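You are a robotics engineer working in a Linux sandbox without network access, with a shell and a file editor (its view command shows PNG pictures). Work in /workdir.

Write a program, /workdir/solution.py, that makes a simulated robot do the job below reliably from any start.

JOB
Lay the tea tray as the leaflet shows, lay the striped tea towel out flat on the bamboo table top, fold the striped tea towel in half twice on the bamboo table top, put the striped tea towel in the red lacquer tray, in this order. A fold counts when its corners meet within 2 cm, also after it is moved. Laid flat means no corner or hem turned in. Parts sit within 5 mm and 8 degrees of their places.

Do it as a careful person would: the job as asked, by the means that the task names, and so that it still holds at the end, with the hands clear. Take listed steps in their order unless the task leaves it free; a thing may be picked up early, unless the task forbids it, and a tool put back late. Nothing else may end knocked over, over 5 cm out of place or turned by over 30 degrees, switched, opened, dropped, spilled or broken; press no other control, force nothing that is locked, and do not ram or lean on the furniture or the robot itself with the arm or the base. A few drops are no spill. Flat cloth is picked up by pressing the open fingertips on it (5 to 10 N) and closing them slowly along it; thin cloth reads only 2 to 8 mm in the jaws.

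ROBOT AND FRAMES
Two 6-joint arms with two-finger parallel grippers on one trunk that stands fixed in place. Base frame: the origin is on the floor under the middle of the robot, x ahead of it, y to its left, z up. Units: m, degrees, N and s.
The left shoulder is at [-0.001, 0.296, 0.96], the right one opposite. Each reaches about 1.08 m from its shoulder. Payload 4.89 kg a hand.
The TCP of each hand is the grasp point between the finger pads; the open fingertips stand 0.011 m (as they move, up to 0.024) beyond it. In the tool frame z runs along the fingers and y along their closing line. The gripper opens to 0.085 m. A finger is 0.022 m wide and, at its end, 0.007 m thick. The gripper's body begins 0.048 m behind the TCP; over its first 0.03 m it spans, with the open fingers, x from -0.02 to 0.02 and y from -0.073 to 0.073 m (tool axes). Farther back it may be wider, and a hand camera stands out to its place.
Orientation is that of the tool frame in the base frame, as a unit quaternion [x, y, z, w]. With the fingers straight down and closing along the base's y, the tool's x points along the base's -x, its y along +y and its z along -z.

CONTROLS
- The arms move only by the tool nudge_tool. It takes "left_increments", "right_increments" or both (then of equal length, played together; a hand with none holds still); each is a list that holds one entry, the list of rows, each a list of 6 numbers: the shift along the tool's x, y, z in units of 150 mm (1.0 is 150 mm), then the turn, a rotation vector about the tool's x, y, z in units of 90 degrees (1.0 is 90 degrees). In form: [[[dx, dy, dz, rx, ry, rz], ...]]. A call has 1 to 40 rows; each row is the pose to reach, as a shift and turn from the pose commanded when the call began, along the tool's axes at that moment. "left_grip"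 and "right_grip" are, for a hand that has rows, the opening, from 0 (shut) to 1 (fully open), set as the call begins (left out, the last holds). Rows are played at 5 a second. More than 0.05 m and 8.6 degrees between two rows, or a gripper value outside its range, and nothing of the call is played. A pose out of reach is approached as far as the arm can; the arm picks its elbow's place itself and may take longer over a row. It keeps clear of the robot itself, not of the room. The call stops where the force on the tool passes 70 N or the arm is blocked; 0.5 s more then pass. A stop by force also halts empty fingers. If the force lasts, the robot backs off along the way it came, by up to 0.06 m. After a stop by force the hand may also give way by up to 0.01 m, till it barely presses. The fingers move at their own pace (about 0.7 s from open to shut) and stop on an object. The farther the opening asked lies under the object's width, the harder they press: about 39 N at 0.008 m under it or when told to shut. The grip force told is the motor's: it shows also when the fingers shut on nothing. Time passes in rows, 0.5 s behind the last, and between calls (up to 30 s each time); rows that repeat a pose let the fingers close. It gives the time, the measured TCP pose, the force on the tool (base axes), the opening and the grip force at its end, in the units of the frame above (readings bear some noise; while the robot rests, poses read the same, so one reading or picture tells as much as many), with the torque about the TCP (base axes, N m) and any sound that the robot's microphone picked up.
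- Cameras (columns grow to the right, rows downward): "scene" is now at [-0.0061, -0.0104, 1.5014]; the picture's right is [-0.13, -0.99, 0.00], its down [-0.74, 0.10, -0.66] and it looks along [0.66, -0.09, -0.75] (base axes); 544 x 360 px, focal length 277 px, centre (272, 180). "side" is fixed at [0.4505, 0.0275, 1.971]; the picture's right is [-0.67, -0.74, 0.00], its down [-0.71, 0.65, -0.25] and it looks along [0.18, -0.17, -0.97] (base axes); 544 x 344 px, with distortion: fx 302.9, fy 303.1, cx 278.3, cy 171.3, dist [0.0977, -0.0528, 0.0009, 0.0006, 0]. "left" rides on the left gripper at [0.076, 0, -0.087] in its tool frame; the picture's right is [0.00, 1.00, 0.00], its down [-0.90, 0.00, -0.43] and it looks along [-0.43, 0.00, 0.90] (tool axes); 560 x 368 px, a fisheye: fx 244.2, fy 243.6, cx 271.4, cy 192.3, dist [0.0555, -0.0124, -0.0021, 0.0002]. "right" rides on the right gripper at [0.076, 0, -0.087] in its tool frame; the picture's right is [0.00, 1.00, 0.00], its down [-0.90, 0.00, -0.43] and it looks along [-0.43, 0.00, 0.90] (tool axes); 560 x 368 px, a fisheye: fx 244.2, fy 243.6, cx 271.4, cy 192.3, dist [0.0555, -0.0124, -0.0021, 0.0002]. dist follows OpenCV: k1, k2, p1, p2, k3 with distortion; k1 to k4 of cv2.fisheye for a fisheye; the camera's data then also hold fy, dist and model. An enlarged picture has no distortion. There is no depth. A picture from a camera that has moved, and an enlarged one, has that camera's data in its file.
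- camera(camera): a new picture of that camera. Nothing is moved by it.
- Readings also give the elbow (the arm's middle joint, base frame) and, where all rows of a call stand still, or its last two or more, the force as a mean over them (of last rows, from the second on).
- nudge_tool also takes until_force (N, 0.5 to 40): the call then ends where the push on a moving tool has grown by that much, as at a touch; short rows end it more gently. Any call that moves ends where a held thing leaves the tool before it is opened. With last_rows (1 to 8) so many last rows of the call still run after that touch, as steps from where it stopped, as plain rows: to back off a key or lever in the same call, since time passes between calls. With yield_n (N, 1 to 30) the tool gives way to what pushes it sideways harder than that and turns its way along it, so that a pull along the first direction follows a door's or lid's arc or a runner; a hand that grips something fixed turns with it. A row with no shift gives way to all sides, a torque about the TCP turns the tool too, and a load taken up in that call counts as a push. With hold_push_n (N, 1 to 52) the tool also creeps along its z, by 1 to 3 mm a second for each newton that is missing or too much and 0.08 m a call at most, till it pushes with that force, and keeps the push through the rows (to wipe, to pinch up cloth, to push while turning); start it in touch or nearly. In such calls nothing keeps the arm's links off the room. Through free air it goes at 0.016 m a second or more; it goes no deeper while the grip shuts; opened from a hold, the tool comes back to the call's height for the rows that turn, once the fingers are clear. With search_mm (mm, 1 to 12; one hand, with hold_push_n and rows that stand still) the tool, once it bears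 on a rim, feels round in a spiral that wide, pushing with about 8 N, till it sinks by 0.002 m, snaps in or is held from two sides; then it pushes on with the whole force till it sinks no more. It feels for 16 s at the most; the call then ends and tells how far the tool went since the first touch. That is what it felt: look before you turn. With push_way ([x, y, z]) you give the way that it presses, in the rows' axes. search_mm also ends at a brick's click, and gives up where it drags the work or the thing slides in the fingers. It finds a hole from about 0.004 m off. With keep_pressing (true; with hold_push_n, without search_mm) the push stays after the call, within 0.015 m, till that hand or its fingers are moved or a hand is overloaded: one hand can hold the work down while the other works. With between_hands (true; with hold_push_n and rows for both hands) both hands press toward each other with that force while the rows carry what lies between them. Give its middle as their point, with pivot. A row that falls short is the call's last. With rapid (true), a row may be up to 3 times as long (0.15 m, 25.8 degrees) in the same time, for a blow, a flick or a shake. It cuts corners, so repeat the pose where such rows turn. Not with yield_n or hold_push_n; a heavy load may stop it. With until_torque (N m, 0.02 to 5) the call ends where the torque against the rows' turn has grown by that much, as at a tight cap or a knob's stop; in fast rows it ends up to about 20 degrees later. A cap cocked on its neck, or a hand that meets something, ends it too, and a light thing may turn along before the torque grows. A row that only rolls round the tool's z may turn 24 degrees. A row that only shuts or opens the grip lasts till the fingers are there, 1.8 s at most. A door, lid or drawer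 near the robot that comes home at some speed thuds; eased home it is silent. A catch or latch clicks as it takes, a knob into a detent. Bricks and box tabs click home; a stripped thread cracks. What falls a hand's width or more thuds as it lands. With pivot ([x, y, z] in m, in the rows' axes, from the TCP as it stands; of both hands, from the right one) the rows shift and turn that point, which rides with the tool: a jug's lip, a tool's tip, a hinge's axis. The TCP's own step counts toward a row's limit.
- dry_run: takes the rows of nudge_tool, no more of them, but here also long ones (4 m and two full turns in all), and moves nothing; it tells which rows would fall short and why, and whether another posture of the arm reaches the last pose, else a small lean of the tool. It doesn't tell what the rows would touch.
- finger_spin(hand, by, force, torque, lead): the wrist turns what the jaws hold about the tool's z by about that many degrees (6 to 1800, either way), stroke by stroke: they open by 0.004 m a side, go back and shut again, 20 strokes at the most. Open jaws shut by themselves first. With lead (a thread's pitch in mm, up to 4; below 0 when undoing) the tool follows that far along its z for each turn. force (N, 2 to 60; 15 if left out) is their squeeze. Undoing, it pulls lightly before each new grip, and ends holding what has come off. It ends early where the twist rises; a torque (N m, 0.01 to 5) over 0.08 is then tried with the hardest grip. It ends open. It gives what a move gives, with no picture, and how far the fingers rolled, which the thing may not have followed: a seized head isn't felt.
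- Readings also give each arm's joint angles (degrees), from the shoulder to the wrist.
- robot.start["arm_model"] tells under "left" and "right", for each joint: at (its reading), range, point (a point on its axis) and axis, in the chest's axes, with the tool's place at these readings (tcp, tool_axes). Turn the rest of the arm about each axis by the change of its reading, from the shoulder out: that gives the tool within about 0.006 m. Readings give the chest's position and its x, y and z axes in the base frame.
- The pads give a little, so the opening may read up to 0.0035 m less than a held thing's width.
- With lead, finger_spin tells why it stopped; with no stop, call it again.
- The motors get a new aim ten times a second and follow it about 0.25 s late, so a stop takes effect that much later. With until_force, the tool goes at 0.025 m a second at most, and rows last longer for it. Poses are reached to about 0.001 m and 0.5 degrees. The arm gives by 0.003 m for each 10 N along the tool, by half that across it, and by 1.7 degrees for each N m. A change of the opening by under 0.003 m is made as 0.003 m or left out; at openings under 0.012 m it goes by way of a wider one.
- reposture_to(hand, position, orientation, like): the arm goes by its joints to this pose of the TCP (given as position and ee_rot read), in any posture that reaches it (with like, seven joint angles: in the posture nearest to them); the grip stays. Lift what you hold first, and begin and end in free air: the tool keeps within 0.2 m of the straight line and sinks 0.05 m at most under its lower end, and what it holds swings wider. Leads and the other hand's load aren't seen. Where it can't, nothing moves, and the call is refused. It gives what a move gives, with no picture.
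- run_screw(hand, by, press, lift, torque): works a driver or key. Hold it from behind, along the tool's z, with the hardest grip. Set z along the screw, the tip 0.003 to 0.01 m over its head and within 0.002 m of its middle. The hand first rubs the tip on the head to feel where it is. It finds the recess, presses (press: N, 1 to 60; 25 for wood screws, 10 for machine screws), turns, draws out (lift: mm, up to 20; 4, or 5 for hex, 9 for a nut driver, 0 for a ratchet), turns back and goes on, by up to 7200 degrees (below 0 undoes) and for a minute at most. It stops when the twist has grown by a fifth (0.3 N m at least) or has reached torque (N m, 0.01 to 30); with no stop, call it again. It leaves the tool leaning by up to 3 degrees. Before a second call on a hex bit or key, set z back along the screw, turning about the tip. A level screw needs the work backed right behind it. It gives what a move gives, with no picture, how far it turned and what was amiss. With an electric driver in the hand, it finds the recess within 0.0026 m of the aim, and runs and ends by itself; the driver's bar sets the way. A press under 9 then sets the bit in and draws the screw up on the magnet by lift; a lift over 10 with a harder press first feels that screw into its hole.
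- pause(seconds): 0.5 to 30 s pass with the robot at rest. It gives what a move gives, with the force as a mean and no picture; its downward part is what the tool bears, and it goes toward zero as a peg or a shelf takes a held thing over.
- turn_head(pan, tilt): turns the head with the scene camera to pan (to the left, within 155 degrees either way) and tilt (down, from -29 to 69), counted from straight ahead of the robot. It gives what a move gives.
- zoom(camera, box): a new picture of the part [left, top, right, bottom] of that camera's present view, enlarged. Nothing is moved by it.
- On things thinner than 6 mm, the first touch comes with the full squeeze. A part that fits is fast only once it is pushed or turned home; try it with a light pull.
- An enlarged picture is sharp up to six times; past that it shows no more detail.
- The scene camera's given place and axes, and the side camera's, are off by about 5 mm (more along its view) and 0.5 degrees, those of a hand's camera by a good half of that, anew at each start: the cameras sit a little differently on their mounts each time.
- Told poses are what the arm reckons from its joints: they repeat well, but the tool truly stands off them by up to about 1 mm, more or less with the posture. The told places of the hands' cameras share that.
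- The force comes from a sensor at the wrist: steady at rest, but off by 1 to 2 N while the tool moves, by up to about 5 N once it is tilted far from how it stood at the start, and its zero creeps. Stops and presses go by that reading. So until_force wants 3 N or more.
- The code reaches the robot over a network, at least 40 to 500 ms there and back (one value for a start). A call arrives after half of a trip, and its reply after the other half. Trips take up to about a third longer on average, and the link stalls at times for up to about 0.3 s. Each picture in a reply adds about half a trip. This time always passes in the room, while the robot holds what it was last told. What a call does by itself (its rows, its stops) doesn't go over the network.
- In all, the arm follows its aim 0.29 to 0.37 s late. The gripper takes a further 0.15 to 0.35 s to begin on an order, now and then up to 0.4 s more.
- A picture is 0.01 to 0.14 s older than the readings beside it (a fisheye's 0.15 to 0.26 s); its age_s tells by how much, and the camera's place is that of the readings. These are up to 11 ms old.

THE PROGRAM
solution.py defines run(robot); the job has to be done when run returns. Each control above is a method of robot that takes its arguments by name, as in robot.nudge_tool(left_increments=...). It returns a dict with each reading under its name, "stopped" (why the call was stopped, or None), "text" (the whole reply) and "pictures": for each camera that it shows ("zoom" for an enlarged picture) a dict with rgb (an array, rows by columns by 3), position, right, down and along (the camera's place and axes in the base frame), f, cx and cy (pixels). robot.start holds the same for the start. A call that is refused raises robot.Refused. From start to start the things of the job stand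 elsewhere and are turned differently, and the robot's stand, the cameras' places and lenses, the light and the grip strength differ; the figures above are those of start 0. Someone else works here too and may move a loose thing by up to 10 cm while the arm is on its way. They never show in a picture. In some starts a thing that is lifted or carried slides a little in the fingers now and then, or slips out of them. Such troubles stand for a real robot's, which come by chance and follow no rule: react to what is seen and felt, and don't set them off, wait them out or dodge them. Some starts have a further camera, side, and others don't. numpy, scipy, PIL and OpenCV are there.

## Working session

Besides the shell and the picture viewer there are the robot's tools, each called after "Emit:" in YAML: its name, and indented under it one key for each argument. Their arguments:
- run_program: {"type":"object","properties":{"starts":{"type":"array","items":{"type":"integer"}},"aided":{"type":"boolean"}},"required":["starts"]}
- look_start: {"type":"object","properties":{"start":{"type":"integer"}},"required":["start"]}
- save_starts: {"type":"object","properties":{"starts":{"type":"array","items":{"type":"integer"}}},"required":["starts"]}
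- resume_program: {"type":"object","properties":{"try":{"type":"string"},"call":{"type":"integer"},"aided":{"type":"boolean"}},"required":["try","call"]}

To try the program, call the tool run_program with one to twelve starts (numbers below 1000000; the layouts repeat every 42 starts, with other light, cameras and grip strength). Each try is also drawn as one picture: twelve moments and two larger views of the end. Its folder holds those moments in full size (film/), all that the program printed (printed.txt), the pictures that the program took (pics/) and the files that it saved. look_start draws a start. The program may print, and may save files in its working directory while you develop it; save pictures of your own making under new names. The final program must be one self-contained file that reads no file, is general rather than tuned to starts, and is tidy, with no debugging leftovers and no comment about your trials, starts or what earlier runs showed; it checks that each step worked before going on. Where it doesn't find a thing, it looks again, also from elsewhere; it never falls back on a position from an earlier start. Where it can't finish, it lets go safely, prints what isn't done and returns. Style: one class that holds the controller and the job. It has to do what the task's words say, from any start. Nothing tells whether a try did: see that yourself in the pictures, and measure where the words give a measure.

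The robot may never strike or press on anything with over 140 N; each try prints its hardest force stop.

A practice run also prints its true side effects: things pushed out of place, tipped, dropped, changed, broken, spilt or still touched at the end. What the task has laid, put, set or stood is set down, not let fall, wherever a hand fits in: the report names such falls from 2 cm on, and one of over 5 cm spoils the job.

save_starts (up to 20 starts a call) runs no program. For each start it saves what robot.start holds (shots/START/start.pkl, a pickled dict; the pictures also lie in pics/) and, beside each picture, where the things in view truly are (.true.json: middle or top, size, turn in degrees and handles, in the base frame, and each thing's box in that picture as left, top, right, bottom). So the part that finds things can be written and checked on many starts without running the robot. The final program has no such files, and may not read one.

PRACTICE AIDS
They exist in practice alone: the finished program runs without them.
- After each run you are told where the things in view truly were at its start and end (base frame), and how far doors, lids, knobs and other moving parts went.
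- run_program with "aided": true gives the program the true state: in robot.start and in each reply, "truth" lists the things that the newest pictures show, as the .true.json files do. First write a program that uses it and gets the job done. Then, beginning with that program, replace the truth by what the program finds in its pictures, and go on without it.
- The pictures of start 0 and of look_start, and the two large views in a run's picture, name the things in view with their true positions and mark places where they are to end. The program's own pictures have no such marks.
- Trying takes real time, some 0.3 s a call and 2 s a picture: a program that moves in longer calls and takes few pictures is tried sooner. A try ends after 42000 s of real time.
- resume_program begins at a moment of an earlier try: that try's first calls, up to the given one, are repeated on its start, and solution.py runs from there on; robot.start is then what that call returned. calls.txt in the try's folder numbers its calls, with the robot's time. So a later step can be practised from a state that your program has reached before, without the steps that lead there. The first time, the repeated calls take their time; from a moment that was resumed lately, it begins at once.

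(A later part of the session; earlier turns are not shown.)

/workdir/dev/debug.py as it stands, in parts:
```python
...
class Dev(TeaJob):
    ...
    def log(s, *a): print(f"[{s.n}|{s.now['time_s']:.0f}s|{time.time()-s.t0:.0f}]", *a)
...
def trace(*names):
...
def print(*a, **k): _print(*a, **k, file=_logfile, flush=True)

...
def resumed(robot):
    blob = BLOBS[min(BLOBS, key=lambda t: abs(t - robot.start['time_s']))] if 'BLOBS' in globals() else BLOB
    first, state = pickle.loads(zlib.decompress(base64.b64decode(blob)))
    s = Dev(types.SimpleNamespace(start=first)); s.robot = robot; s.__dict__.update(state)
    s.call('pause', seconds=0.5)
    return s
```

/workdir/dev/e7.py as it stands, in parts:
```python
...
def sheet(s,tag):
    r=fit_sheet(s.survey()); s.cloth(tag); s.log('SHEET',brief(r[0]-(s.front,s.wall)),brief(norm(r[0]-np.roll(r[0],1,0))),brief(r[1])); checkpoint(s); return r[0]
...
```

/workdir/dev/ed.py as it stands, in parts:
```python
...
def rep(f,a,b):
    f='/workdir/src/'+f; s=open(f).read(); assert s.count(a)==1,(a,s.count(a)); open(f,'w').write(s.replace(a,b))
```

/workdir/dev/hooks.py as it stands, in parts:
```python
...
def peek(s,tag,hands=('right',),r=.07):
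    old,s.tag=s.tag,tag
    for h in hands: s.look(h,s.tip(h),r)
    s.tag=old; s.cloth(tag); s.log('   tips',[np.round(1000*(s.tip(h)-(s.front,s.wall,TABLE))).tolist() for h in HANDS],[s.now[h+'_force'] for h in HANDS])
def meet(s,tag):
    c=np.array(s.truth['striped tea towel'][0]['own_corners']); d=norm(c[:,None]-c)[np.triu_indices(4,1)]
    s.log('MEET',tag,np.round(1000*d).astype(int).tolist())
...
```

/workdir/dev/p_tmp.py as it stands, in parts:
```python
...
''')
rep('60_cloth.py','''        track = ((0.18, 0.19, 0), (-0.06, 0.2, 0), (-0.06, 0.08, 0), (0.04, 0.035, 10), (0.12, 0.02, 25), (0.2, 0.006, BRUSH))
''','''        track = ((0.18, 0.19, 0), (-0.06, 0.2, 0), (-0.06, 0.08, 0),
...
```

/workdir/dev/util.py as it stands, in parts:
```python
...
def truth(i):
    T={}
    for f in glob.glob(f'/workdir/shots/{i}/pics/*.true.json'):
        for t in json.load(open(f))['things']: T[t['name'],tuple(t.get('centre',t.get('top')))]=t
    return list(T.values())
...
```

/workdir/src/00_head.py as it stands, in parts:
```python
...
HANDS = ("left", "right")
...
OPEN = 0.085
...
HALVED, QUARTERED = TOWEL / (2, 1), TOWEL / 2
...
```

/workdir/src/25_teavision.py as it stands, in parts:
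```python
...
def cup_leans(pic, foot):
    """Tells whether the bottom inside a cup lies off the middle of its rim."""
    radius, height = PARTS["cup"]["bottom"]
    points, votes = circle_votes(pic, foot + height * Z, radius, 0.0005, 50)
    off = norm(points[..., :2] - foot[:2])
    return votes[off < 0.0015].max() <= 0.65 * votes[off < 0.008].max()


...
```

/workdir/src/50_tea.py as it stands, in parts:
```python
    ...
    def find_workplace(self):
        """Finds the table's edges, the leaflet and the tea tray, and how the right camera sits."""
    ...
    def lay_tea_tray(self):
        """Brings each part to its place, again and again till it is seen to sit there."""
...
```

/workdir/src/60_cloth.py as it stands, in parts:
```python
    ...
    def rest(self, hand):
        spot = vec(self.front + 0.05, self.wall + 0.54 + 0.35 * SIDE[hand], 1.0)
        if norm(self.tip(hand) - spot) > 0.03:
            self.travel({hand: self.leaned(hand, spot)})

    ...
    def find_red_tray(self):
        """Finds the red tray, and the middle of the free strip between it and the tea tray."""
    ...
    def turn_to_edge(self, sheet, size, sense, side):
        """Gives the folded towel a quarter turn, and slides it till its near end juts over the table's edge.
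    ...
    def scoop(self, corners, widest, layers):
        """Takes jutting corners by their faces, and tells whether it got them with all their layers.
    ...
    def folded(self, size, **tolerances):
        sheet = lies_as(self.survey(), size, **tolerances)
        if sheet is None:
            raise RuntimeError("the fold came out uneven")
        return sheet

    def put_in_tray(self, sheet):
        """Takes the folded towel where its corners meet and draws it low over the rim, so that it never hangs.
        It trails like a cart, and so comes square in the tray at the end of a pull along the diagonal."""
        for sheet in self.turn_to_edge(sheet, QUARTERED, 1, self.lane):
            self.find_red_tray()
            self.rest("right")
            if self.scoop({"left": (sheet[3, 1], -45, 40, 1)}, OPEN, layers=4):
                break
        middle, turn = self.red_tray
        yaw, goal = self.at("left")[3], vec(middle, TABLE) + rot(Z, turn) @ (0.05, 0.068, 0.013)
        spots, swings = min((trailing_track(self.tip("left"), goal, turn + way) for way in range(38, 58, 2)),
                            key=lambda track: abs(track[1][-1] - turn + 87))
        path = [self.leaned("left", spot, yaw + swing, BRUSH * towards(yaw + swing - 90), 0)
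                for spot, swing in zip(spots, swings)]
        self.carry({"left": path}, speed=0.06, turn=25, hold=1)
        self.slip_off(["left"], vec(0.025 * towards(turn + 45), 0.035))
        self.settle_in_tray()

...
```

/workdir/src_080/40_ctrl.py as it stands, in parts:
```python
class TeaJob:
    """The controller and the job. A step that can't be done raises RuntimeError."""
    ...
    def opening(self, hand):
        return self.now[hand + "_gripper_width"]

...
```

```bash
cd /workdir && sed -i 's/<= 0.65 \* votes/<= 0.6 * votes/' src/25_teavision.py && cat dev/blobs.py dev/mk.sh dev/e34.py && ls dev/*.py | tr '\n' ' ' && grep -n "def resumed" -B2 -A25 dev/dev*.py dev/harness.py 2>/dev/null | head -60; ls shots | tr '\n' ' '; ls runs/082_start33/state*; sed -n 1,400p runs/082_start33/log.txt | awk -F'[[|]' '$2>=270 && $2<=360' | cut -c1-220
```

```text
# usage: blobs.py RUN_START:call ...   appends BLOBS keyed by robot time; unaided runs get a state made from the truth
import sys,pickle,base64,zlib,glob,json,os,numpy as np
out={}
for spec in sys.argv[1:]:
    r,n=spec.split(':'); k=r.split('_')[1]; d='/workdir/runs/'+r.replace('_','_start')
    st=pickle.load(open(f'/workdir/shots/{k}/start.pkl','rb'))
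    for p in st['pictures'].values(): p['rgb']=p['rgb']*0
    t=[float(l.split()[1]) for l in open(d+'/calls.txt') if l.split()[0]==n][0]
    fs=[f for f in sorted(glob.glob(d+'/state*.pkl')) if int(f[-7:-4])<=int(n)]
    if fs: state=pickle.load(open(fs[-1],'rb')); state['n']=int(n)
    else:
        T={t['name']:t for f in glob.glob(f'/workdir/shots/{k}/pics/*.true.json') for t in json.load(open(f))['things']}
        top=T['bamboo table top']['top']; red=T['red lacquer tray']; front,wall=top[0]-.349,top[1]-.468
        tray=np.array([top[0]-.05,top[1]-.315,90.]); turn=red['yaw']+90
        state=dict(n=int(n),front=front,wall=wall,back=tray[0]+.15,tray=tray,red_tray=(np.array(red['centre'][:2]),turn),
                   lane=(tray[1]+.1125+red['centre'][1]-abs(np.sin(np.radians(turn)))*.1225-np.cos(np.radians(turn))*.1075)/2)
        print(state)
    out[t]=base64.b64encode(zlib.compress(pickle.dumps((st,state)))).decode()
open('/workdir/solution.py','a').write('\nBLOBS=%r\n'%out)
cd /workdir; cat src/[0-8]*.py dev/debug.py dev/hooks.py $1 > solution.py; python3 -c "import ast;ast.parse(open('solution.py').read())"
LIMIT=3600
_call=Dev.call
def call(s,name,**kw):
    before={h:(brief(s.at(h)),s.joints(h).round().tolist()) for h in HANDS}
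    r=_call(s,name,**kw)
    if 'passed its limit' in (r.get('stopped') or ''): s.log('SPIKE',s.tag,{k:v for k,v in kw.items() if 'incr' not in k},before)
    return r
Dev.call=call
trace('seeming_jut')
def run(robot):
    global S
    s=S=Dev(robot)
    try:
        s.work(); s.log('END')
    except Exception: print(traceback.format_exc())
dev/arm.py dev/base.py dev/blob.py dev/blobs.py dev/cl0.py dev/cor.py dev/debug.py dev/e1.py dev/e10.py dev/e11.py dev/e12.py dev/e13.py dev/e14.py dev/e15.py dev/e16.py dev/e17.py dev/e18.py dev/e19.py dev/e2.py dev/e20.py dev/e21.py dev/e22.py dev/e23.py dev/e24.py dev/e25.py dev/e26.py dev/e27.py dev/e28.py dev/e29.py dev/e3.py dev/e30.py dev/e31.py dev/e32.py dev/e33.py dev/e34.py dev/e35.py dev/e4.py dev/e5.py dev/e6.py dev/e7.py dev/e8.py dev/e9.py dev/ed.py dev/f1.py dev/f2.py dev/f3.py dev/f4.py dev/f5.py dev/f6.py dev/f7.py dev/f8.py dev/f9.py dev/fake.py dev/fs.py dev/hooks.py dev/lk.py dev/lk2.py dev/montage.py dev/old_cloth_012.py dev/old_cloth_013.py dev/old_cloth_025.py dev/old_cloth_031.py dev/p_tmp.py dev/pk.py dev/sum.py dev/sv.py dev/sv2.py dev/t1.py dev/t10.py dev/t11.py dev/t12.py dev/t13.py dev/t14.py dev/t15.py dev/t16.py dev/t17.py dev/t18.py dev/t19.py dev/t2.py dev/t20.py dev/t21.py dev/t22.py dev/t23.py dev/t24.py dev/t25.py dev/t26.py dev/t27.py dev/t28.py dev/t29.py dev/t3.py dev/t30.py dev/t31.py dev/t32.py dev/t33.py dev/t34.py dev/t35.py dev/t36.py dev/t37.py dev/t38.py dev/t39.py dev/t4.py dev/t40.py dev/t41.py dev/t42.py dev/t43.py dev/t44.py dev/t45.py dev/t46.py dev/t47.py dev/t48.py dev/t49.py dev/t5.py dev/t50.py dev/t51.py dev/t52.py dev/t53.py dev/t54.py dev/t55.py dev/t56.py dev/t57.py dev/t58.py dev/t59.py dev/t6.py dev/t60.py dev/t61.py dev/t62.py dev/t63.py dev/t64.py dev/t65.py dev/t66.py dev/t67.py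 dev/t68.py dev/t69.py dev/t7.py dev/t70.py dev/t71.py dev/t72.py dev/t73.py dev/t74.py dev/t75.py dev/t76.py dev/t77.py dev/t78.py dev/t8.py dev/t80.py dev/t81.py dev/t82.py dev/t83.py dev/t84.py dev/t85.py dev/t86.py dev/t9.py dev/t90.py dev/t91.py dev/t92.py dev/t93.py dev/t94.py dev/t95.py dev/t96.py dev/t97.py dev/t98.py dev/t99.py dev/util.py 0 1 10 100 101 102 103 104 105 106 107 108 109 11 110 111 112 113 114 115 12 126 127 128 129 13 130 131 132 133 134 135 136 137 138 139 14 140 141 142 143 144 145 146 147 148 149 15 150 151 152 153 154 155 156 157 16 168 169 17 170 171 172 173 174 175 176 177 178 179 18 180 181 182 183 184 185 186 187 188 189 19 190 191 192 193 194 195 196 197 198 199 2 20 21 210 211 212 22 23 24 25 26 27 28 29 3 30 31 319 344 4 405 436 441 473 478 483 489 492 5 6 61 7 8 84 85 86 87 88 89 9 90 91 92 93 94 95 96 97 98 99 runs/082_start33/state097.pkl
runs/082_start33/state113.pkl
runs/082_start33/state129.pkl
runs/082_start33/state153.pkl
runs/082_start33/state166.pkl
runs/082_start33/state184.pkl
runs/082_start33/state194.pkl
runs/082_start33/state204.pkl
runs/082_start33/state214.pkl
runs/082_start33/state224.pkl
runs/082_start33/state244.pkl
runs/082_start33/state255.pkl
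runs/082_start33/state265.pkl
runs/082_start33/state275.pkl
runs/082_start33/state285.pkl
runs/082_start33/state301.pkl
runs/082_start33/state311.pkl
runs/082_start33/state327.pkl
runs/082_start33/state337.pkl
runs/082_start33/state353.pkl
runs/082_start33/state357.pkl
runs/082_start33/state371.pkl
runs/082_start33/state385.pkl
runs/082_start33/state401.pkl
runs/082_start33/state417.pkl
runs/082_start33/state441.pkl
runs/082_start33/state459.pkl
runs/082_start33/state483.pkl
runs/082_start33/state501.pkl
runs/082_start33/state505.pkl
runs/082_start33/state519.pkl
runs/082_start33/state533.pkl
runs/082_start33/state554.pkl
runs/082_start33/state568.pkl
runs/082_start33/state584.pkl
runs/082_start33/state598.pkl
runs/082_start33/state614.pkl
runs/082_start33/state630.pkl
runs/082_start33/state654.pkl
runs/082_start33/state672.pkl
runs/082_start33/state696.pkl
runs/082_start33/state714.pkl
[271|631s|1117] STOP stopped in row 12 (left hand): the held thing left the tool; the commanded pose is now the measured one
[275|639s|1125] TOWEL check2 [[-17, 520, -9], [-22, 514, -2], [-26, 524, -4], [-25, 523, -2]] 0.26 0.763 [0.0853, 0.0853]
[275|639s|1125] SHEET True ([171.0, 153.0, 171.0, 147.0], 0.002, [4.0, 2.0, 9.0, 1.0]) area 0.984
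[275|639s|1125] CHECKPOINT 275 
[285|662s|1162] TOWEL check2 [[-17, 520, -9], [-21, 514, -2], [-26, 524, -4], [-25, 522, -2]] 0.26 0.763 [0.0853, 0.0853]
[285|662s|1162] SHEET True ([171.0, 153.0, 171.0, 146.0], 0.0021, [4.0, 2.0, 9.0, 1.0]) area 0.981
[285|662s|1162] CHECKPOINT 285 
[287|664s|1164] find_red_tray [] -> [[0.706, 0.1706], -9.211]
[298|687s|1211] TOWEL faces [[-14, 510, -14], [-21, 507, -11], [-24, 512, -13], [-25, 506, -8]] 0.26 0.762 [0.0853, 0.0853]
[298|687s|1211]    tips [[13.0, 512.0, 27.0], [49.0, 190.0, 260.0]] [[-1.4, -2.9, 0.1], [0.0, -0.7, -0.6]]
[301|694s|1215] TOWEL check2 [[-14, 510, -14], [-21, 507, -11], [-24, 512, -13], [-25, 506, -8]] 0.26 0.762 [0.0853, 0.0853]
[301|694s|1215] SHEET True ([175.0, 155.0, 172.0, 147.0], 0.0025, [4.0, 2.0, 12.0, 9.0]) area 0.997
[301|694s|1215] CHECKPOINT 301 
[311|718s|1247] TOWEL check2 [[-12, 516, -10], [-18, 513, -5], [-21, 520, -7], [-22, 514, -3]] 0.26 0.763 [0.0853, 0.0853]
[311|718s|1247] SHEET True ([174.0, 154.0, 176.0, 147.0], 0.0018, [5.0, 1.0, 12.0, 5.0]) area 1.002
[311|718s|1247] CHECKPOINT 311 
[313|720s|1248] find_red_tray [] -> [[0.7062, 0.1708], -9.211]
[324|743s|1295] TOWEL faces [[-12, 510, -14], [-18, 509, -11], [-22, 511, -13], [-24, 497, -6]] 0.26 0.762 [0.0853, 0.0853]
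[324|743s|1295]    tips [[13.0, 508.0, 27.0], [51.0, 190.0, 260.0]] [[-1.2, -2.9, 0.1], [-0.1, -0.2, 0.2]]
[327|750s|1299] TOWEL check2 [[-12, 510, -14], [-18, 509, -11], [-22, 511, -13], [-24, 497, -6]] 0.26 0.762 [0.0853, 0.0853]
[327|750s|1299] SHEET True ([174.0, 155.0, 178.0, 146.0], 0.0016, [5.0, 2.0, 15.0, 12.0]) area 1.009
[327|750s|1299] CHECKPOINT 327 
[337|774s|1335] TOWEL check2 [[-13, 517, -6], [-16, 515, -5], [-20, 519, -6], [-22, 506, -2]] 0.26 0.762 [0.0853, 0.0853]
[337|774s|1335] SHEET True ([173.0, 156.0, 180.0, 146.0], 0.0017, [4.0, 2.0, 14.0, 7.0]) area 1.015
[337|774s|1335] CHECKPOINT 337 
[339|776s|1337] find_red_tray [] -> [[0.7062, 0.1704], -9.2726]
[350|800s|1380] TOWEL faces [[-11, 512, -12], [-16, 511, -9], [-20, 515, -13], [-24, 502, -8]] 0.27 0.761 [0.0853, 0.0853]
[350|800s|1380]    tips [[13.0, 512.0, 27.0], [52.0, 190.0, 259.0]] [[-2.7, -3.0, -0.2], [0.0, -0.7, -0.2]]
[353|807s|1385] TOWEL check2 [[-11, 512, -12], [-16, 511, -9], [-20, 515, -13], [-24, 502, -8]] 0.27 0.761 [0.0853, 0.0853]
[353|807s|1385] SHEET True ([174.0, 157.0, 182.0, 149.0], 0.0017, [5.0, 1.0, 19.0, 12.0]) area 1.027
[353|807s|1385] CHECKPOINT 353 
[353|807s|1385] put_towel_down [] -> None
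[355|809s|1387] find_red_tray [] -> [[0.7063, 0.1707], -9.211]
[357|812s|1389] TOWEL check0 [[-11, 512, -12], [-16, 511, -9], [-20, 515, -13], [-24, 502, -8]] 0.27 0.761 [0.0853, 0.0853]
[357|812s|1389] SHEET False ([174.0, 158.0, 183.0, 147.0], 0.0019, [4.0, 1.0, 19.0, 12.0]) area 0.257
[357|812s|1389] CHECKPOINT 357 
```

```bash
cd /workdir && cat dev/debug.py dev/hooks.py; grep -l put_in_tray dev/e*.py; cat dev/e33.py
```

```text
import time, pickle, traceback
np.set_printoptions(precision=4, suppress=True, linewidth=200)
class Dev(TeaJob):
    def __init__(s, robot):
        s.t0 = time.time(); s.n = 0; s.truth = {}; s.tag = ''
        s.note(robot.start)
        super().__init__(robot)
    def note(s, r):
        names = {t['name'] for t in r.get('truth', [])}
        for n in names: s.truth[n] = [t for t in r['truth'] if t['name'] == n]
    def call(s, name, **kw):
        r = super().call(name, **kw); s.n += 1; s.note(r)
        if r.get('stopped') and 'as much as was asked' not in r['stopped']: s.log('STOP', r['stopped'])
        for k in r:
            if 'sound' in k or 'heard' in k or 'short' in k: s.log(k, r[k])
        return r
    def log(s, *a): print(f"[{s.n}|{s.now['time_s']:.0f}s|{time.time()-s.t0:.0f}]", *a)
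    def look(s, hand, *a, **k): return s.keep(super().look(hand, *a, **k), hand)
    def look_ahead(self, at, radius):
        """An enlarged picture of a spot from the head's camera."""
        wide = self.first["pictures"]["scene"]
        size = np.array(wide["rgb"].shape[1::-1])
        half = wide["f"] * radius / norm(at - wide["position"])
        middle = np.clip(project(wide, at), half, size - half)
        pic = self.call("zoom", camera="scene", box=[int(v) for v in vec(middle - half, middle + half)])["pictures"]["zoom"]
        ahead = [b for h in HANDS for b in self.arm_blocks(h) if ((b - pic["position"]) @ pic["along"]).min() > 0.02]
        pic["mask"] = unhidden(pic, ahead)
        pic["tone"] = (pic["rgb"].astype(np.float32) + 1) / wood_colour(pic["rgb"], pic["mask"])
        return self.keep(pic,'scene')

    def gap(s):
        B=[np.vstack([arm_balls(s.arm[h],s.joints(h)),np.c_[s.frame(h)[0]+hand_hull(s.opening(h))@s.frame(h)[1].T,np.zeros(len(hand_hull(0)))]]) for h in HANDS]
        return (norm(B[0][:,None,:3]-B[1][None,:,:3])-B[0][:,3:]-B[1][:,3]).min()
    def play(s, rows, grip=None, **o):
        r=super().play(rows,grip,**o)
        for h,p in rows.items():
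            e=norm(s.at(h)[:3]-p[-1][:3])
            if e>.008 and not o: s.log('SHORT',h,brief(p[-1]),brief(s.at(h)),[(k,v) for k,v in s.now.items() if 'reach' in k],s.joints(h).round())
        if s.gap()<.015: s.log('GAP',s.gap())
        return r
    def cloth(s,tag):
        t=s.truth.get('striped tea towel')
        if t: s.log('TOWEL',tag,np.round((np.array(t[0]['own_corners'])-(s.front,s.wall,TABLE))*1000).astype(int).tolist(),t[0]['lies_open'],t[0]['top_z'],[s.opening(h) for h in HANDS])
    def snap(s,tag,z=.82):
        old,s.tag=s.tag,'snap'; s.look_ahead(vec(s.front+.17,s.wall+.5,z),.36); s.tag=old; s.cloth(tag)
    def keep(s, pic, hand):
        d = {k: v for k, v in pic.items() if k not in ('tone','rgb','mask')}
        d.update(png=cv2.imencode('.png',np.dstack([pic['rgb'],pic['mask']]))[1], truth=dict(s.truth), hand=hand, tag=s.tag, now={k:v for k,v in s.now.items() if k not in('pictures','truth')})
        pickle.dump(d, open(f'look{s.n:03d}.pkl', 'wb'))
        return pic

def brief(v):
    if isinstance(v, dict): return 'pic' if 'rgb' in v else {k: brief(x) for k, x in v.items()}
    if isinstance(v, np.ndarray): return v.round(4).tolist() if v.size <= 12 else f'arr{v.shape}'
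    if isinstance(v, (list, tuple)): return [brief(x) for x in v[:8]]
    if isinstance(v, (float, np.floating)): return round(float(v), 4)
    if isinstance(v, np.bool_): return bool(v)
    return v
def trace(*names):
    for name in names:
        def wrapit(name=name):
            f = getattr(TeaJob, name)
            def g(s, *a, **k):
                old, s.tag = s.tag, name
                r = f(s, *a, **k); s.tag = old
                s.log(name, brief(a), '->', brief(r)); return r
            setattr(Dev, name, g)
        wrapit()
def tracef(*names):
    for name in names:
        def wrapit(name=name):
            f = globals()[name]
            def g(*a, **k):
                r = f(*a, **k); print('   ', name, brief(a), '->', brief(r)); return r
            globals()[name] = g
        wrapit()
_logfile = open('log.txt', 'w')
_print = print
def print(*a, **k): _print(*a, **k, file=_logfile, flush=True)

import base64, zlib, types
def checkpoint(s, name=''):
    d = {k: v for k, v in s.__dict__.items() if k not in ('robot', 'first', 'now', 't0')}
    pickle.dump(d, open(f'state{s.n:03d}.pkl', 'wb')); s.log('CHECKPOINT', s.n, name)
def resumed(robot):
    blob = BLOBS[min(BLOBS, key=lambda t: abs(t - robot.start['time_s']))] if 'BLOBS' in globals() else BLOB
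    first, state = pickle.loads(zlib.decompress(base64.b64decode(blob)))
    s = Dev(types.SimpleNamespace(start=first)); s.robot = robot; s.__dict__.update(state)
    s.call('pause', seconds=0.5)
    return s
V={}; LIMIT=4800
trace('lower_part','take_part','set_part_down','locate','inspect_tray','hang_taut','take_ends','lay_doubled','take_short_edge','take_edge','draw_over_edge','lay_flat','stroke_out','take_outermost','put_leaflet_back','put_towel_down','put_in_tray','settle_in_tray','find_red_tray','lay_tea_tray')
_brief=brief
def brief(v): return 'view' if isinstance(v,dict) and 'towel' in v else _brief(v)
def carry(s,*a,**k):
    try: TeaJob.carry(s,*a,**k)
    finally: s.snap('carry')
def pinch(s,p,*a,**k):
    n=s.n
    try: TeaJob.pinch(s,p,*a,**k)
    finally: s.log('pinch',brief(p),'retry' if s.n-n>5+5*k.get('layered',0) else '',[s.opening(h) for h in p])
    if 'layered' in k or 'force' in k: peek(s,'pinched',list(p),.06)
def slip_off(s,hands,by):
    peek(s,'laid',hands,.09); TeaJob.slip_off(s,hands,by)
def survey(s,*a):
    old,s.tag=s.tag,'survey'; v=TeaJob.survey(s,*a); s.tag=old; return v
Dev.carry=carry; Dev.pinch=pinch; Dev.survey=survey; Dev.slip_off=slip_off; _lies=lies_as
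def lies_as(view,size,*tol,**k):
    r=fit_sheet(view); ok=_lies(view,size,*tol,**k); S.cloth('check%d'%round(np.log2(TOWEL.prod()/size.prod())))
    S.log('SHEET',ok is not None,r and (np.round(1000*norm(r[0]-np.roll(r[0],-1,0))).tolist(),brief(r[1]),np.round(1000*norm(outline(view)[0]-r[0][:,None]).min(1)).tolist()),'area %.3f'%(view['towel'].sum()*VIEW_STEP**2/size.prod())); checkpoint(S)
    if time.time()-S.t0>LIMIT and size.prod()>.1: raise KeyError('time')
    return ok
def peek(s,tag,hands=('right',),r=.07):
    old,s.tag=s.tag,tag
    for h in hands: s.look(h,s.tip(h),r)
    s.tag=old; s.cloth(tag); s.log('   tips',[np.round(1000*(s.tip(h)-(s.front,s.wall,TABLE))).tolist() for h in HANDS],[s.now[h+'_force'] for h in HANDS])
def meet(s,tag):
    c=np.array(s.truth['striped tea towel'][0]['own_corners']); d=norm(c[:,None]-c)[np.triu_indices(4,1)]
    s.log('MEET',tag,np.round(1000*d).astype(int).tolist())
def scoop(s,c,w,**k):
    try: return TeaJob.scoop(s,c,w,**k)
    finally: peek(s,'faces',list(c),.06)
Dev.scoop=scoop
dev/e20.py
dev/e22.py
dev/e23.py
dev/e29.py
dev/e7.py
dev/e8.py
dev/e9.py
LIMIT=3000
def corner_height(s,corner):
    old,s.tag=s.tag,'height'; h=TeaJob.corner_height(s,corner); s.tag=old
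    t=s.truth.get('striped tea towel')
    if not t: return h
    C=np.array(t[0]['own_corners']); c=C[norm(C[:,:2]-corner).argmin()]
    s.log('HEIGHT','seen %.1f true %.1f'%(1000*h,1000*(c[2]-TABLE)),'corner',brief(corner),'off',brief(c[:2]-corner))
    return c[2]-TABLE-.0023
Dev.corner_height=corner_height
def run(robot):
    global S
    s=S=Dev(robot)
    try:
        s.work(); s.log('END')
    except Exception: print(traceback.format_exc())
```

Emit:
save_starts:
  starts: [33,565]

```text
shots/33: start.pkl, pics/000_scene.true.json, pics/000_right.true.json, pics/000_left.true.json, pics/000_side.true.json
shots/565: start.pkl, pics/000_scene.true.json, pics/000_right.true.json, pics/000_left.true.json, pics/000_side.true.json
```

```bash
cd /workdir && awk -F'[[|]' '$2>=240 && $2<=270' runs/082_start33/log.txt | cut -c1-200; python3 - <<'E'
exec(open('dev/ed.py').read())
rep('60_cloth.py','''        for sheet in self.turn_to_edge(sheet, QUARTERED, 1, self.lane):
            self.find_red_tray()
            self.rest("right")
            if self.scoop({"left": (sheet[3, 1], -45, 40, 1)}, OPEN, layers=4):
''','''        for deeper, sheet in zip((0, 0.006, 0.01, 0.01, 0.01), self.turn_to_edge(sheet, QUARTERED, 1, self.lane)):
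            self.find_red_tray()
            self.rest("right")
            if self.scoop({"left": (sheet[3, 1] - deeper, -45, 40, 1)}, OPEN, layers=4):
''')
E
cat > dev/e36.py <<'E'
trace('sits')
def parts(s,tag): s.log(tag,[(t['centre'],t['tilt']) for n in ('clay teapot','teapot lid','small tea cup') for t in s.truth.get(n,[])])
def holding(s,layers=1):
    if layers>1: s.log('JAWS',layers,[s.opening(h) for h in HANDS]); peek(s,'jaws',['left'],.06)
    return TeaJob.holding(s,layers)
Dev.holding=holding
def run(robot):
    global S
    try:
        if robot.start['time_s']>1: s=S=resumed(robot)
        else: s=S=Dev(robot); s.find_workplace()
        if robot.start['time_s']>400: s.put_in_tray(s.folded(QUARTERED[::-1], blunt=(0.013, 0.016, 0.013, 0.013))); s.meet=meet(s,'end')
        else: s.lay_tea_tray(); parts(s,'LAID')
        s.log('END')
    except Exception: print(traceback.format_exc())
E
sh dev/mk.sh dev/e36.py; ls runs/052_start8/state* runs/052_start16/state* | head -30; grep -n "lay_tea_tray\|inspect_tray" runs/052_start8/log.txt runs/052_start16/log.txt | cut -c1-200;  python3 dev/blobs.py 052_8:113 052_16:107 082_33:255
```

```text
[244|560s|955] TOWEL check2 [[279, 575, 1], [272, 577, 4], [282, 582, 5], [281, 578, 7]] 0.26 0.765 [0.0205, 0.0848]
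[244|560s|955] SHEET True ([153.0, 180.0, 145.0, 181.0], 0.0015, [3.0, 7.0, 1.0, 2.0]) area 1.033
[244|560s|955] CHECKPOINT 244 
[252|580s|1016] stroke_out [[[0.58160001039505, -0.19140000641345978], [0.734000027179718, -0.18469999730587006], [0.7196000218391418, -0.004800000227987766], [0.5748999714851379, -0.01020000036805868
[255|587s|1021] TOWEL check2 [[279, 575, 1], [272, 577, 3], [282, 582, 4], [281, 580, 6]] 0.26 0.764 [0.0, 0.0853]
[255|587s|1021] SHEET True ([151.0, 181.0, 145.0, 180.0], 0.0016, [2.0, 7.0, 2.0, 2.0]) area 1.027
[255|587s|1021] CHECKPOINT 255 
[261|605s|1071] STOP stopped in row 11 (left hand): the held thing left the tool; the commanded pose is now the measured one
[265|614s|1078] TOWEL check2 [[88, 516, 1], [87, 509, 3], [82, 519, 4], [84, 518, 6]] 0.26 0.765 [0.0853, 0.0853]
[265|614s|1078] SHEET True ([181.0, 153.0, 180.0, 146.0], 0.0015, [4.0, 2.0, 7.0, 1.0]) area 1.036
[265|614s|1078] CHECKPOINT 265 
runs/052_start16/state107.pkl
runs/052_start16/state122.pkl
runs/052_start16/state137.pkl
runs/052_start16/state152.pkl
runs/052_start16/state165.pkl
runs/052_start16/state179.pkl
runs/052_start16/state192.pkl
runs/052_start16/state207.pkl
runs/052_start16/state220.pkl
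runs/052_start16/state234.pkl
runs/052_start16/state247.pkl
runs/052_start16/state275.pkl
runs/052_start8/state113.pkl
runs/052_start8/state128.pkl
runs/052_start8/state143.pkl
runs/052_start8/state166.pkl
runs/052_start8/state177.pkl
runs/052_start8/state192.pkl
runs/052_start8/state202.pkl
runs/052_start8/state212.pkl
runs/052_start8/state229.pkl
runs/052_start8/state241.pkl
runs/052_start8/state251.pkl
runs/052_start8/state272.pkl
runs/052_start8/log.txt:3:[25|41s|27] inspect_tray [[0.7332, -0.5379, 89.7852]] -> None
runs/052_start8/log.txt:20:[89|172s|127] inspect_tray [[0.7325, -0.5376, 89.7852]] -> None
runs/052_start8/log.txt:25:[108|212s|158] inspect_tray [[0.7321, -0.5377, 88.7852]] -> None
runs/052_start8/log.txt:26:[108|212s|158] lay_tea_tray [] -> None
runs/052_start8/log.txt:115:[278|617s|1082] inspect_tray [[0.7314, -0.5367, 85.7852]] -> None
runs/052_start8/log.txt:116:[278|617s|1082] lay_tea_tray [] -> None
runs/052_start16/log.txt:26:[102|195s|149] inspect_tray [[0.7322, -0.4358, 90.0811]] -> None
runs/052_start16/log.txt:27:[102|195s|149] lay_tea_tray [] -> None
```

```bash
cd /workdir && python3 - <<'E'
exec(open('dev/ed.py').read())
rep('60_cloth.py','for deeper, sheet in zip((0, 0.006, 0.01, 0.01, 0.01), self.turn_to_edge(sheet, QUARTERED, 1, self.lane)):','for attempt, sheet in enumerate(self.turn_to_edge(sheet, QUARTERED, 1, self.lane)):')
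rep('60_cloth.py','sheet[3, 1] - deeper,','sheet[3, 1] - min(0.006 * attempt, 0.01),')
E
sh dev/mk.sh dev/e36.py;  python3 dev/blobs.py 052_8:113 052_16:107 082_33:255
```

```text
(no output)
```

Emit:
resume_program:
  try: "052_start8"
  call: 113
  aided: true

```text
start 8: the program ran to its end; ended at 311 s after 46 calls; force stops 0; side effects: none; picture: runs/085_start8/film.png
truly, at the start (base frame, m): clay teapot middle [0.593, -0.569, 0.767], turned -103.0 degrees; teapot lid middle [0.478, -0.639, 0.754], turned 170.0 degrees; small tea cup middle [0.502, -0.568, 0.756], turned -91.0 degrees; small tea cup middle [0.572, -0.383, 0.756], turned -13.0 degrees; small tea cup middle [0.5, -0.295, 0.756], turned -27.0 degrees; striped tea towel middle [0.749, -0.217, 0.761], its own corners [[0.777, -0.1, 0.741], [0.714, -0.203, 0.741], [0.746, -0.324, 0.741], [0.808, -0.193, 0.769]], 22% lying open; bamboo table top top [0.784, -0.22, 0.74], turned -90.0 degrees; towel tray top [0.585, 0.105, 0.744], turned -95.0 degrees; red lacquer tray middle [0.585, 0.105, 0.749], turned -95.0 degrees
truly, at the end (base frame, m): clay teapot middle [0.735, -0.595, 0.785], turned -90.0 degrees; teapot lid middle [0.736, -0.595, 0.82], turned 170.0 degrees; small tea cup middle [0.702, -0.519, 0.774], turned -90.0 degrees; small tea cup middle [0.76, -0.488, 0.774], turned -13.0 degrees; small tea cup middle [0.702, -0.457, 0.774], turned -27.0 degrees; striped tea towel middle [0.749, -0.217, 0.761], its own corners [[0.777, -0.1, 0.741], [0.714, -0.203, 0.741], [0.746, -0.324, 0.741], [0.808, -0.193, 0.769]], 22% lying open; bamboo table top top [0.784, -0.22, 0.74], turned -90.0 degrees; towel tray top [0.585, 0.105, 0.744], turned -95.0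 degrees; tea tray middle [0.734, -0.535, 0.751], turned -90.0 degrees; leaflet middle [0.949, -0.404, 0.873], turned -85.0 degrees; red lacquer tray middle [0.585, 0.105, 0.749], turned -95.0 degrees
```

Emit:
resume_program:
  try: "052_start16"
  call: 107
  aided: true

```text
start 16: the program ran to its end; ended at 286 s after 46 calls; force stops 0; side effects: none; picture: runs/086_start16/film.png
truly, at the start (base frame, m): clay teapot middle [0.594, -0.468, 0.767], turned -88.0 degrees; teapot lid middle [0.497, -0.507, 0.754], turned -124.0 degrees; small tea cup middle [0.496, -0.425, 0.756], turned -100.0 degrees; small tea cup middle [0.528, -0.216, 0.756], turned -176.0 degrees; small tea cup middle [0.685, -0.263, 0.756], turned 53.0 degrees; striped tea towel middle [0.694, -0.056, 0.761], its own corners [[0.688, 0.055, 0.741], [0.654, -0.061, 0.742], [0.687, -0.172, 0.741], [0.7, 0.007, 0.77]], 19% lying open; bamboo table top top [0.784, -0.12, 0.74], turned -90.0 degrees; towel tray top [0.66, 0.197, 0.744], turned -88.0 degrees; red lacquer tray middle [0.66, 0.197, 0.749], turned -88.0 degrees; tea tray middle [0.734, -0.435, 0.751], turned -90.0 degrees
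truly, at the end (base frame, m): clay teapot middle [0.733, -0.493, 0.785], turned -90.0 degrees; teapot lid middle [0.732, -0.493, 0.82], turned -125.0 degrees; small tea cup middle [0.701, -0.418, 0.774], turned -100.0 degrees; small tea cup middle [0.7, -0.356, 0.774], turned -168.0 degrees; small tea cup middle [0.76, -0.387, 0.774], turned 54.0 degrees; striped tea towel middle [0.694, -0.056, 0.761], its own corners [[0.688, 0.055, 0.741], [0.654, -0.061, 0.742], [0.687, -0.172, 0.741], [0.7, 0.007, 0.77]], 19% lying open; bamboo table top top [0.784, -0.12, 0.74], turned -90.0 degrees; towel tray top [0.66, 0.197, 0.744], turned -88.0 degrees; tea tray middle [0.734, -0.435, 0.751], turned -90.0 degrees; leaflet middle [0.925, -0.317, 0.873], turned -92.0 degrees; red lacquer tray middle [0.66, 0.197, 0.749], turned -88.0 degrees
```

Emit:
run_program:
  starts: [8,16,565,31]
  aided: true

```text
start 8: the program ran to its end; ended at 222 s after 111 calls; force stops 0; side effects: none; picture: runs/087_start8/film.png
truly, at the start (base frame, m): clay teapot middle [0.593, -0.569, 0.767], turned -103.0 degrees; teapot lid middle [0.478, -0.639, 0.754], turned 170.0 degrees; small tea cup middle [0.502, -0.568, 0.756], turned -91.0 degrees; small tea cup middle [0.572, -0.383, 0.756], turned -13.0 degrees; small tea cup middle [0.5, -0.295, 0.756], turned -27.0 degrees; striped tea towel middle [0.749, -0.217, 0.761], its own corners [[0.777, -0.1, 0.741], [0.714, -0.203, 0.741], [0.746, -0.324, 0.741], [0.808, -0.193, 0.769]], 22% lying open; bamboo table top top [0.784, -0.22, 0.74], turned -90.0 degrees; towel tray top [0.585, 0.105, 0.744], turned -95.0 degrees; red lacquer tray middle [0.585, 0.105, 0.749], turned -95.0 degrees
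truly, at the end (base frame, m): clay teapot middle [0.735, -0.596, 0.785], turned -90.0 degrees; teapot lid middle [0.736, -0.597, 0.82], turned 177.0 degrees; small tea cup middle [0.7, -0.517, 0.774], turned -137.0 degrees; small tea cup middle [0.761, -0.489, 0.774], turned -13.0 degrees; small tea cup middle [0.702, -0.457, 0.774], turned -26.0 degrees; striped tea towel middle [0.749, -0.217, 0.761], its own corners [[0.777, -0.1, 0.741], [0.714, -0.203, 0.741], [0.746, -0.324, 0.741], [0.808, -0.193, 0.769]], 22% lying open; bamboo table top top [0.784, -0.22, 0.74], turned -90.0 degrees; towel tray top [0.585, 0.105, 0.744], turned -95.0 degrees; tea tray middle [0.734, -0.535, 0.751], turned -90.0 degrees; leaflet middle [0.949, -0.404, 0.873], turned -85.0 degrees; red lacquer tray middle [0.585, 0.105, 0.749], turned -95.0 degrees

start 16: the program ran to its end; ended at 197 s after 106 calls; force stops 0; side effects: none; picture: runs/087_start16/film.png
truly, at the start (base frame, m): clay teapot middle [0.594, -0.468, 0.767], turned -88.0 degrees; teapot lid middle [0.497, -0.507, 0.754], turned -124.0 degrees; small tea cup middle [0.496, -0.425, 0.756], turned -100.0 degrees; small tea cup middle [0.528, -0.216, 0.756], turned -176.0 degrees; small tea cup middle [0.685, -0.263, 0.756], turned 53.0 degrees; striped tea towel middle [0.694, -0.056, 0.761], its own corners [[0.688, 0.055, 0.741], [0.654, -0.061, 0.742], [0.687, -0.172, 0.741], [0.7, 0.007, 0.77]], 19% lying open; bamboo table top top [0.784, -0.12, 0.74], turned -90.0 degrees; towel tray top [0.66, 0.197, 0.744], turned -88.0 degrees; red lacquer tray middle [0.66, 0.197, 0.749], turned -88.0 degrees; tea tray middle [0.734, -0.435, 0.751], turned -90.0 degrees
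truly, at the end (base frame, m): clay teapot middle [0.733, -0.494, 0.785], turned -90.0 degrees; teapot lid middle [0.732, -0.494, 0.82], turned -125.0 degrees; small tea cup middle [0.701, -0.419, 0.774], turned -101.0 degrees; small tea cup middle [0.7, -0.356, 0.774], turned -176.0 degrees; small tea cup middle [0.759, -0.387, 0.774], turned 54.0 degrees; striped tea towel middle [0.694, -0.056, 0.761], its own corners [[0.688, 0.055, 0.741], [0.654, -0.061, 0.742], [0.687, -0.172, 0.741], [0.7, 0.007, 0.77]], 19% lying open; bamboo table top top [0.784, -0.12, 0.74], turned -90.0 degrees; towel tray top [0.66, 0.197, 0.744], turned -88.0 degrees; tea tray middle [0.734, -0.435, 0.751], turned -90.0 degrees; leaflet middle [0.925, -0.317, 0.873], turned -92.0 degrees; red lacquer tray middle [0.66, 0.197, 0.749], turned -88.0 degrees

start 565: the program ran to its end; ended at 179 s after 92 calls; force stops 0; side effects: none; picture: runs/087_start565/film.png
truly, at the start (base frame, m): clay teapot middle [0.632, -0.494, 0.767], turned -88.0 degrees; teapot lid middle [0.543, -0.584, 0.754], turned -86.0 degrees; small tea cup middle [0.542, -0.481, 0.756], turned 132.0 degrees; small tea cup middle [0.615, -0.229, 0.756], turned 90.0 degrees; small tea cup middle [0.611, -0.332, 0.756], turned -23.0 degrees; striped tea towel middle [0.734, -0.141, 0.761], its own corners [[0.762, -0.027, 0.741], [0.686, -0.136, 0.741], [0.709, -0.246, 0.741], [0.781, -0.075, 0.741]], 20% lying open; bamboo table top top [0.834, -0.17, 0.74], turned -90.0 degrees; towel tray top [0.64, 0.129, 0.744], turned -89.0 degrees; tea tray middle [0.784, -0.485, 0.751], turned -90.0 degrees; red lacquer tray middle [0.64, 0.129, 0.749], turned -89.0 degrees
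truly, at the end (base frame, m): clay teapot middle [0.786, -0.545, 0.785], turned -91.0 degrees; teapot lid middle [0.786, -0.544, 0.82], turned -85.0 degrees; small tea cup middle [0.751, -0.469, 0.774], turned 132.0 degrees; small tea cup middle [0.75, -0.406, 0.774], turned 91.0 degrees; small tea cup middle [0.809, -0.436, 0.774], turned -23.0 degrees; striped tea towel middle [0.734, -0.141, 0.761], its own corners [[0.762, -0.027, 0.741], [0.686, -0.136, 0.741], [0.709, -0.246, 0.741], [0.781, -0.075, 0.741]], 20% lying open; bamboo table top top [0.834, -0.17, 0.74], turned -90.0 degrees; towel tray top [0.64, 0.129, 0.744], turned -89.0 degrees; tea tray middle [0.784, -0.485, 0.751], turned -90.0 degrees; leaflet middle [1.055, -0.35, 0.873], turned -88.0 degrees; red lacquer tray middle [0.64, 0.129, 0.749], turned -89.0 degrees

start 31: the program ran to its end; ended at 208 s after 92 calls; force stops 0; side effects: none; picture: runs/087_start31/film.png
truly, at the start (base frame, m): clay teapot middle [0.705, -0.525, 0.767], turned -81.0 degrees; teapot lid middle [0.597, -0.575, 0.754], turned -110.0 degrees; small tea cup middle [0.609, -0.47, 0.756], turned -90.0 degrees; small tea cup middle [0.588, -0.355, 0.756], turned 156.0 degrees; small tea cup middle [0.692, -0.287, 0.756], turned -22.0 degrees; striped tea towel middle [0.773, -0.124, 0.759], its own corners [[0.764, -0.008, 0.741], [0.745, -0.134, 0.741], [0.798, -0.23, 0.741], [0.893, -0.062, 0.749]], 24% lying open; bamboo table top top [0.884, -0.17, 0.74], turned -90.0 degrees; towel tray top [0.828, 0.135, 0.744], turned -105.0 degrees
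truly, at the end (base frame, m): clay teapot middle [0.835, -0.545, 0.785], turned -90.0 degrees; teapot lid middle [0.835, -0.546, 0.82], turned -110.0 degrees; small tea cup middle [0.86, -0.438, 0.774], turned -91.0 degrees; small tea cup middle [0.799, -0.406, 0.774], turned 157.0 degrees; small tea cup middle [0.801, -0.47, 0.774], turned -22.0 degrees; striped tea towel middle [0.773, -0.124, 0.759], its own corners [[0.764, -0.008, 0.741], [0.745, -0.134, 0.741], [0.798, -0.23, 0.741], [0.893, -0.062, 0.749]], 24% lying open; bamboo table top top [0.884, -0.17, 0.74], turned -90.0 degrees; towel tray top [0.828, 0.135, 0.744], turned -105.0 degrees; tea tray middle [0.834, -0.485, 0.751], turned -90.0 degrees; leaflet middle [1.083, -0.24, 0.873], turned -83.0 degrees
```

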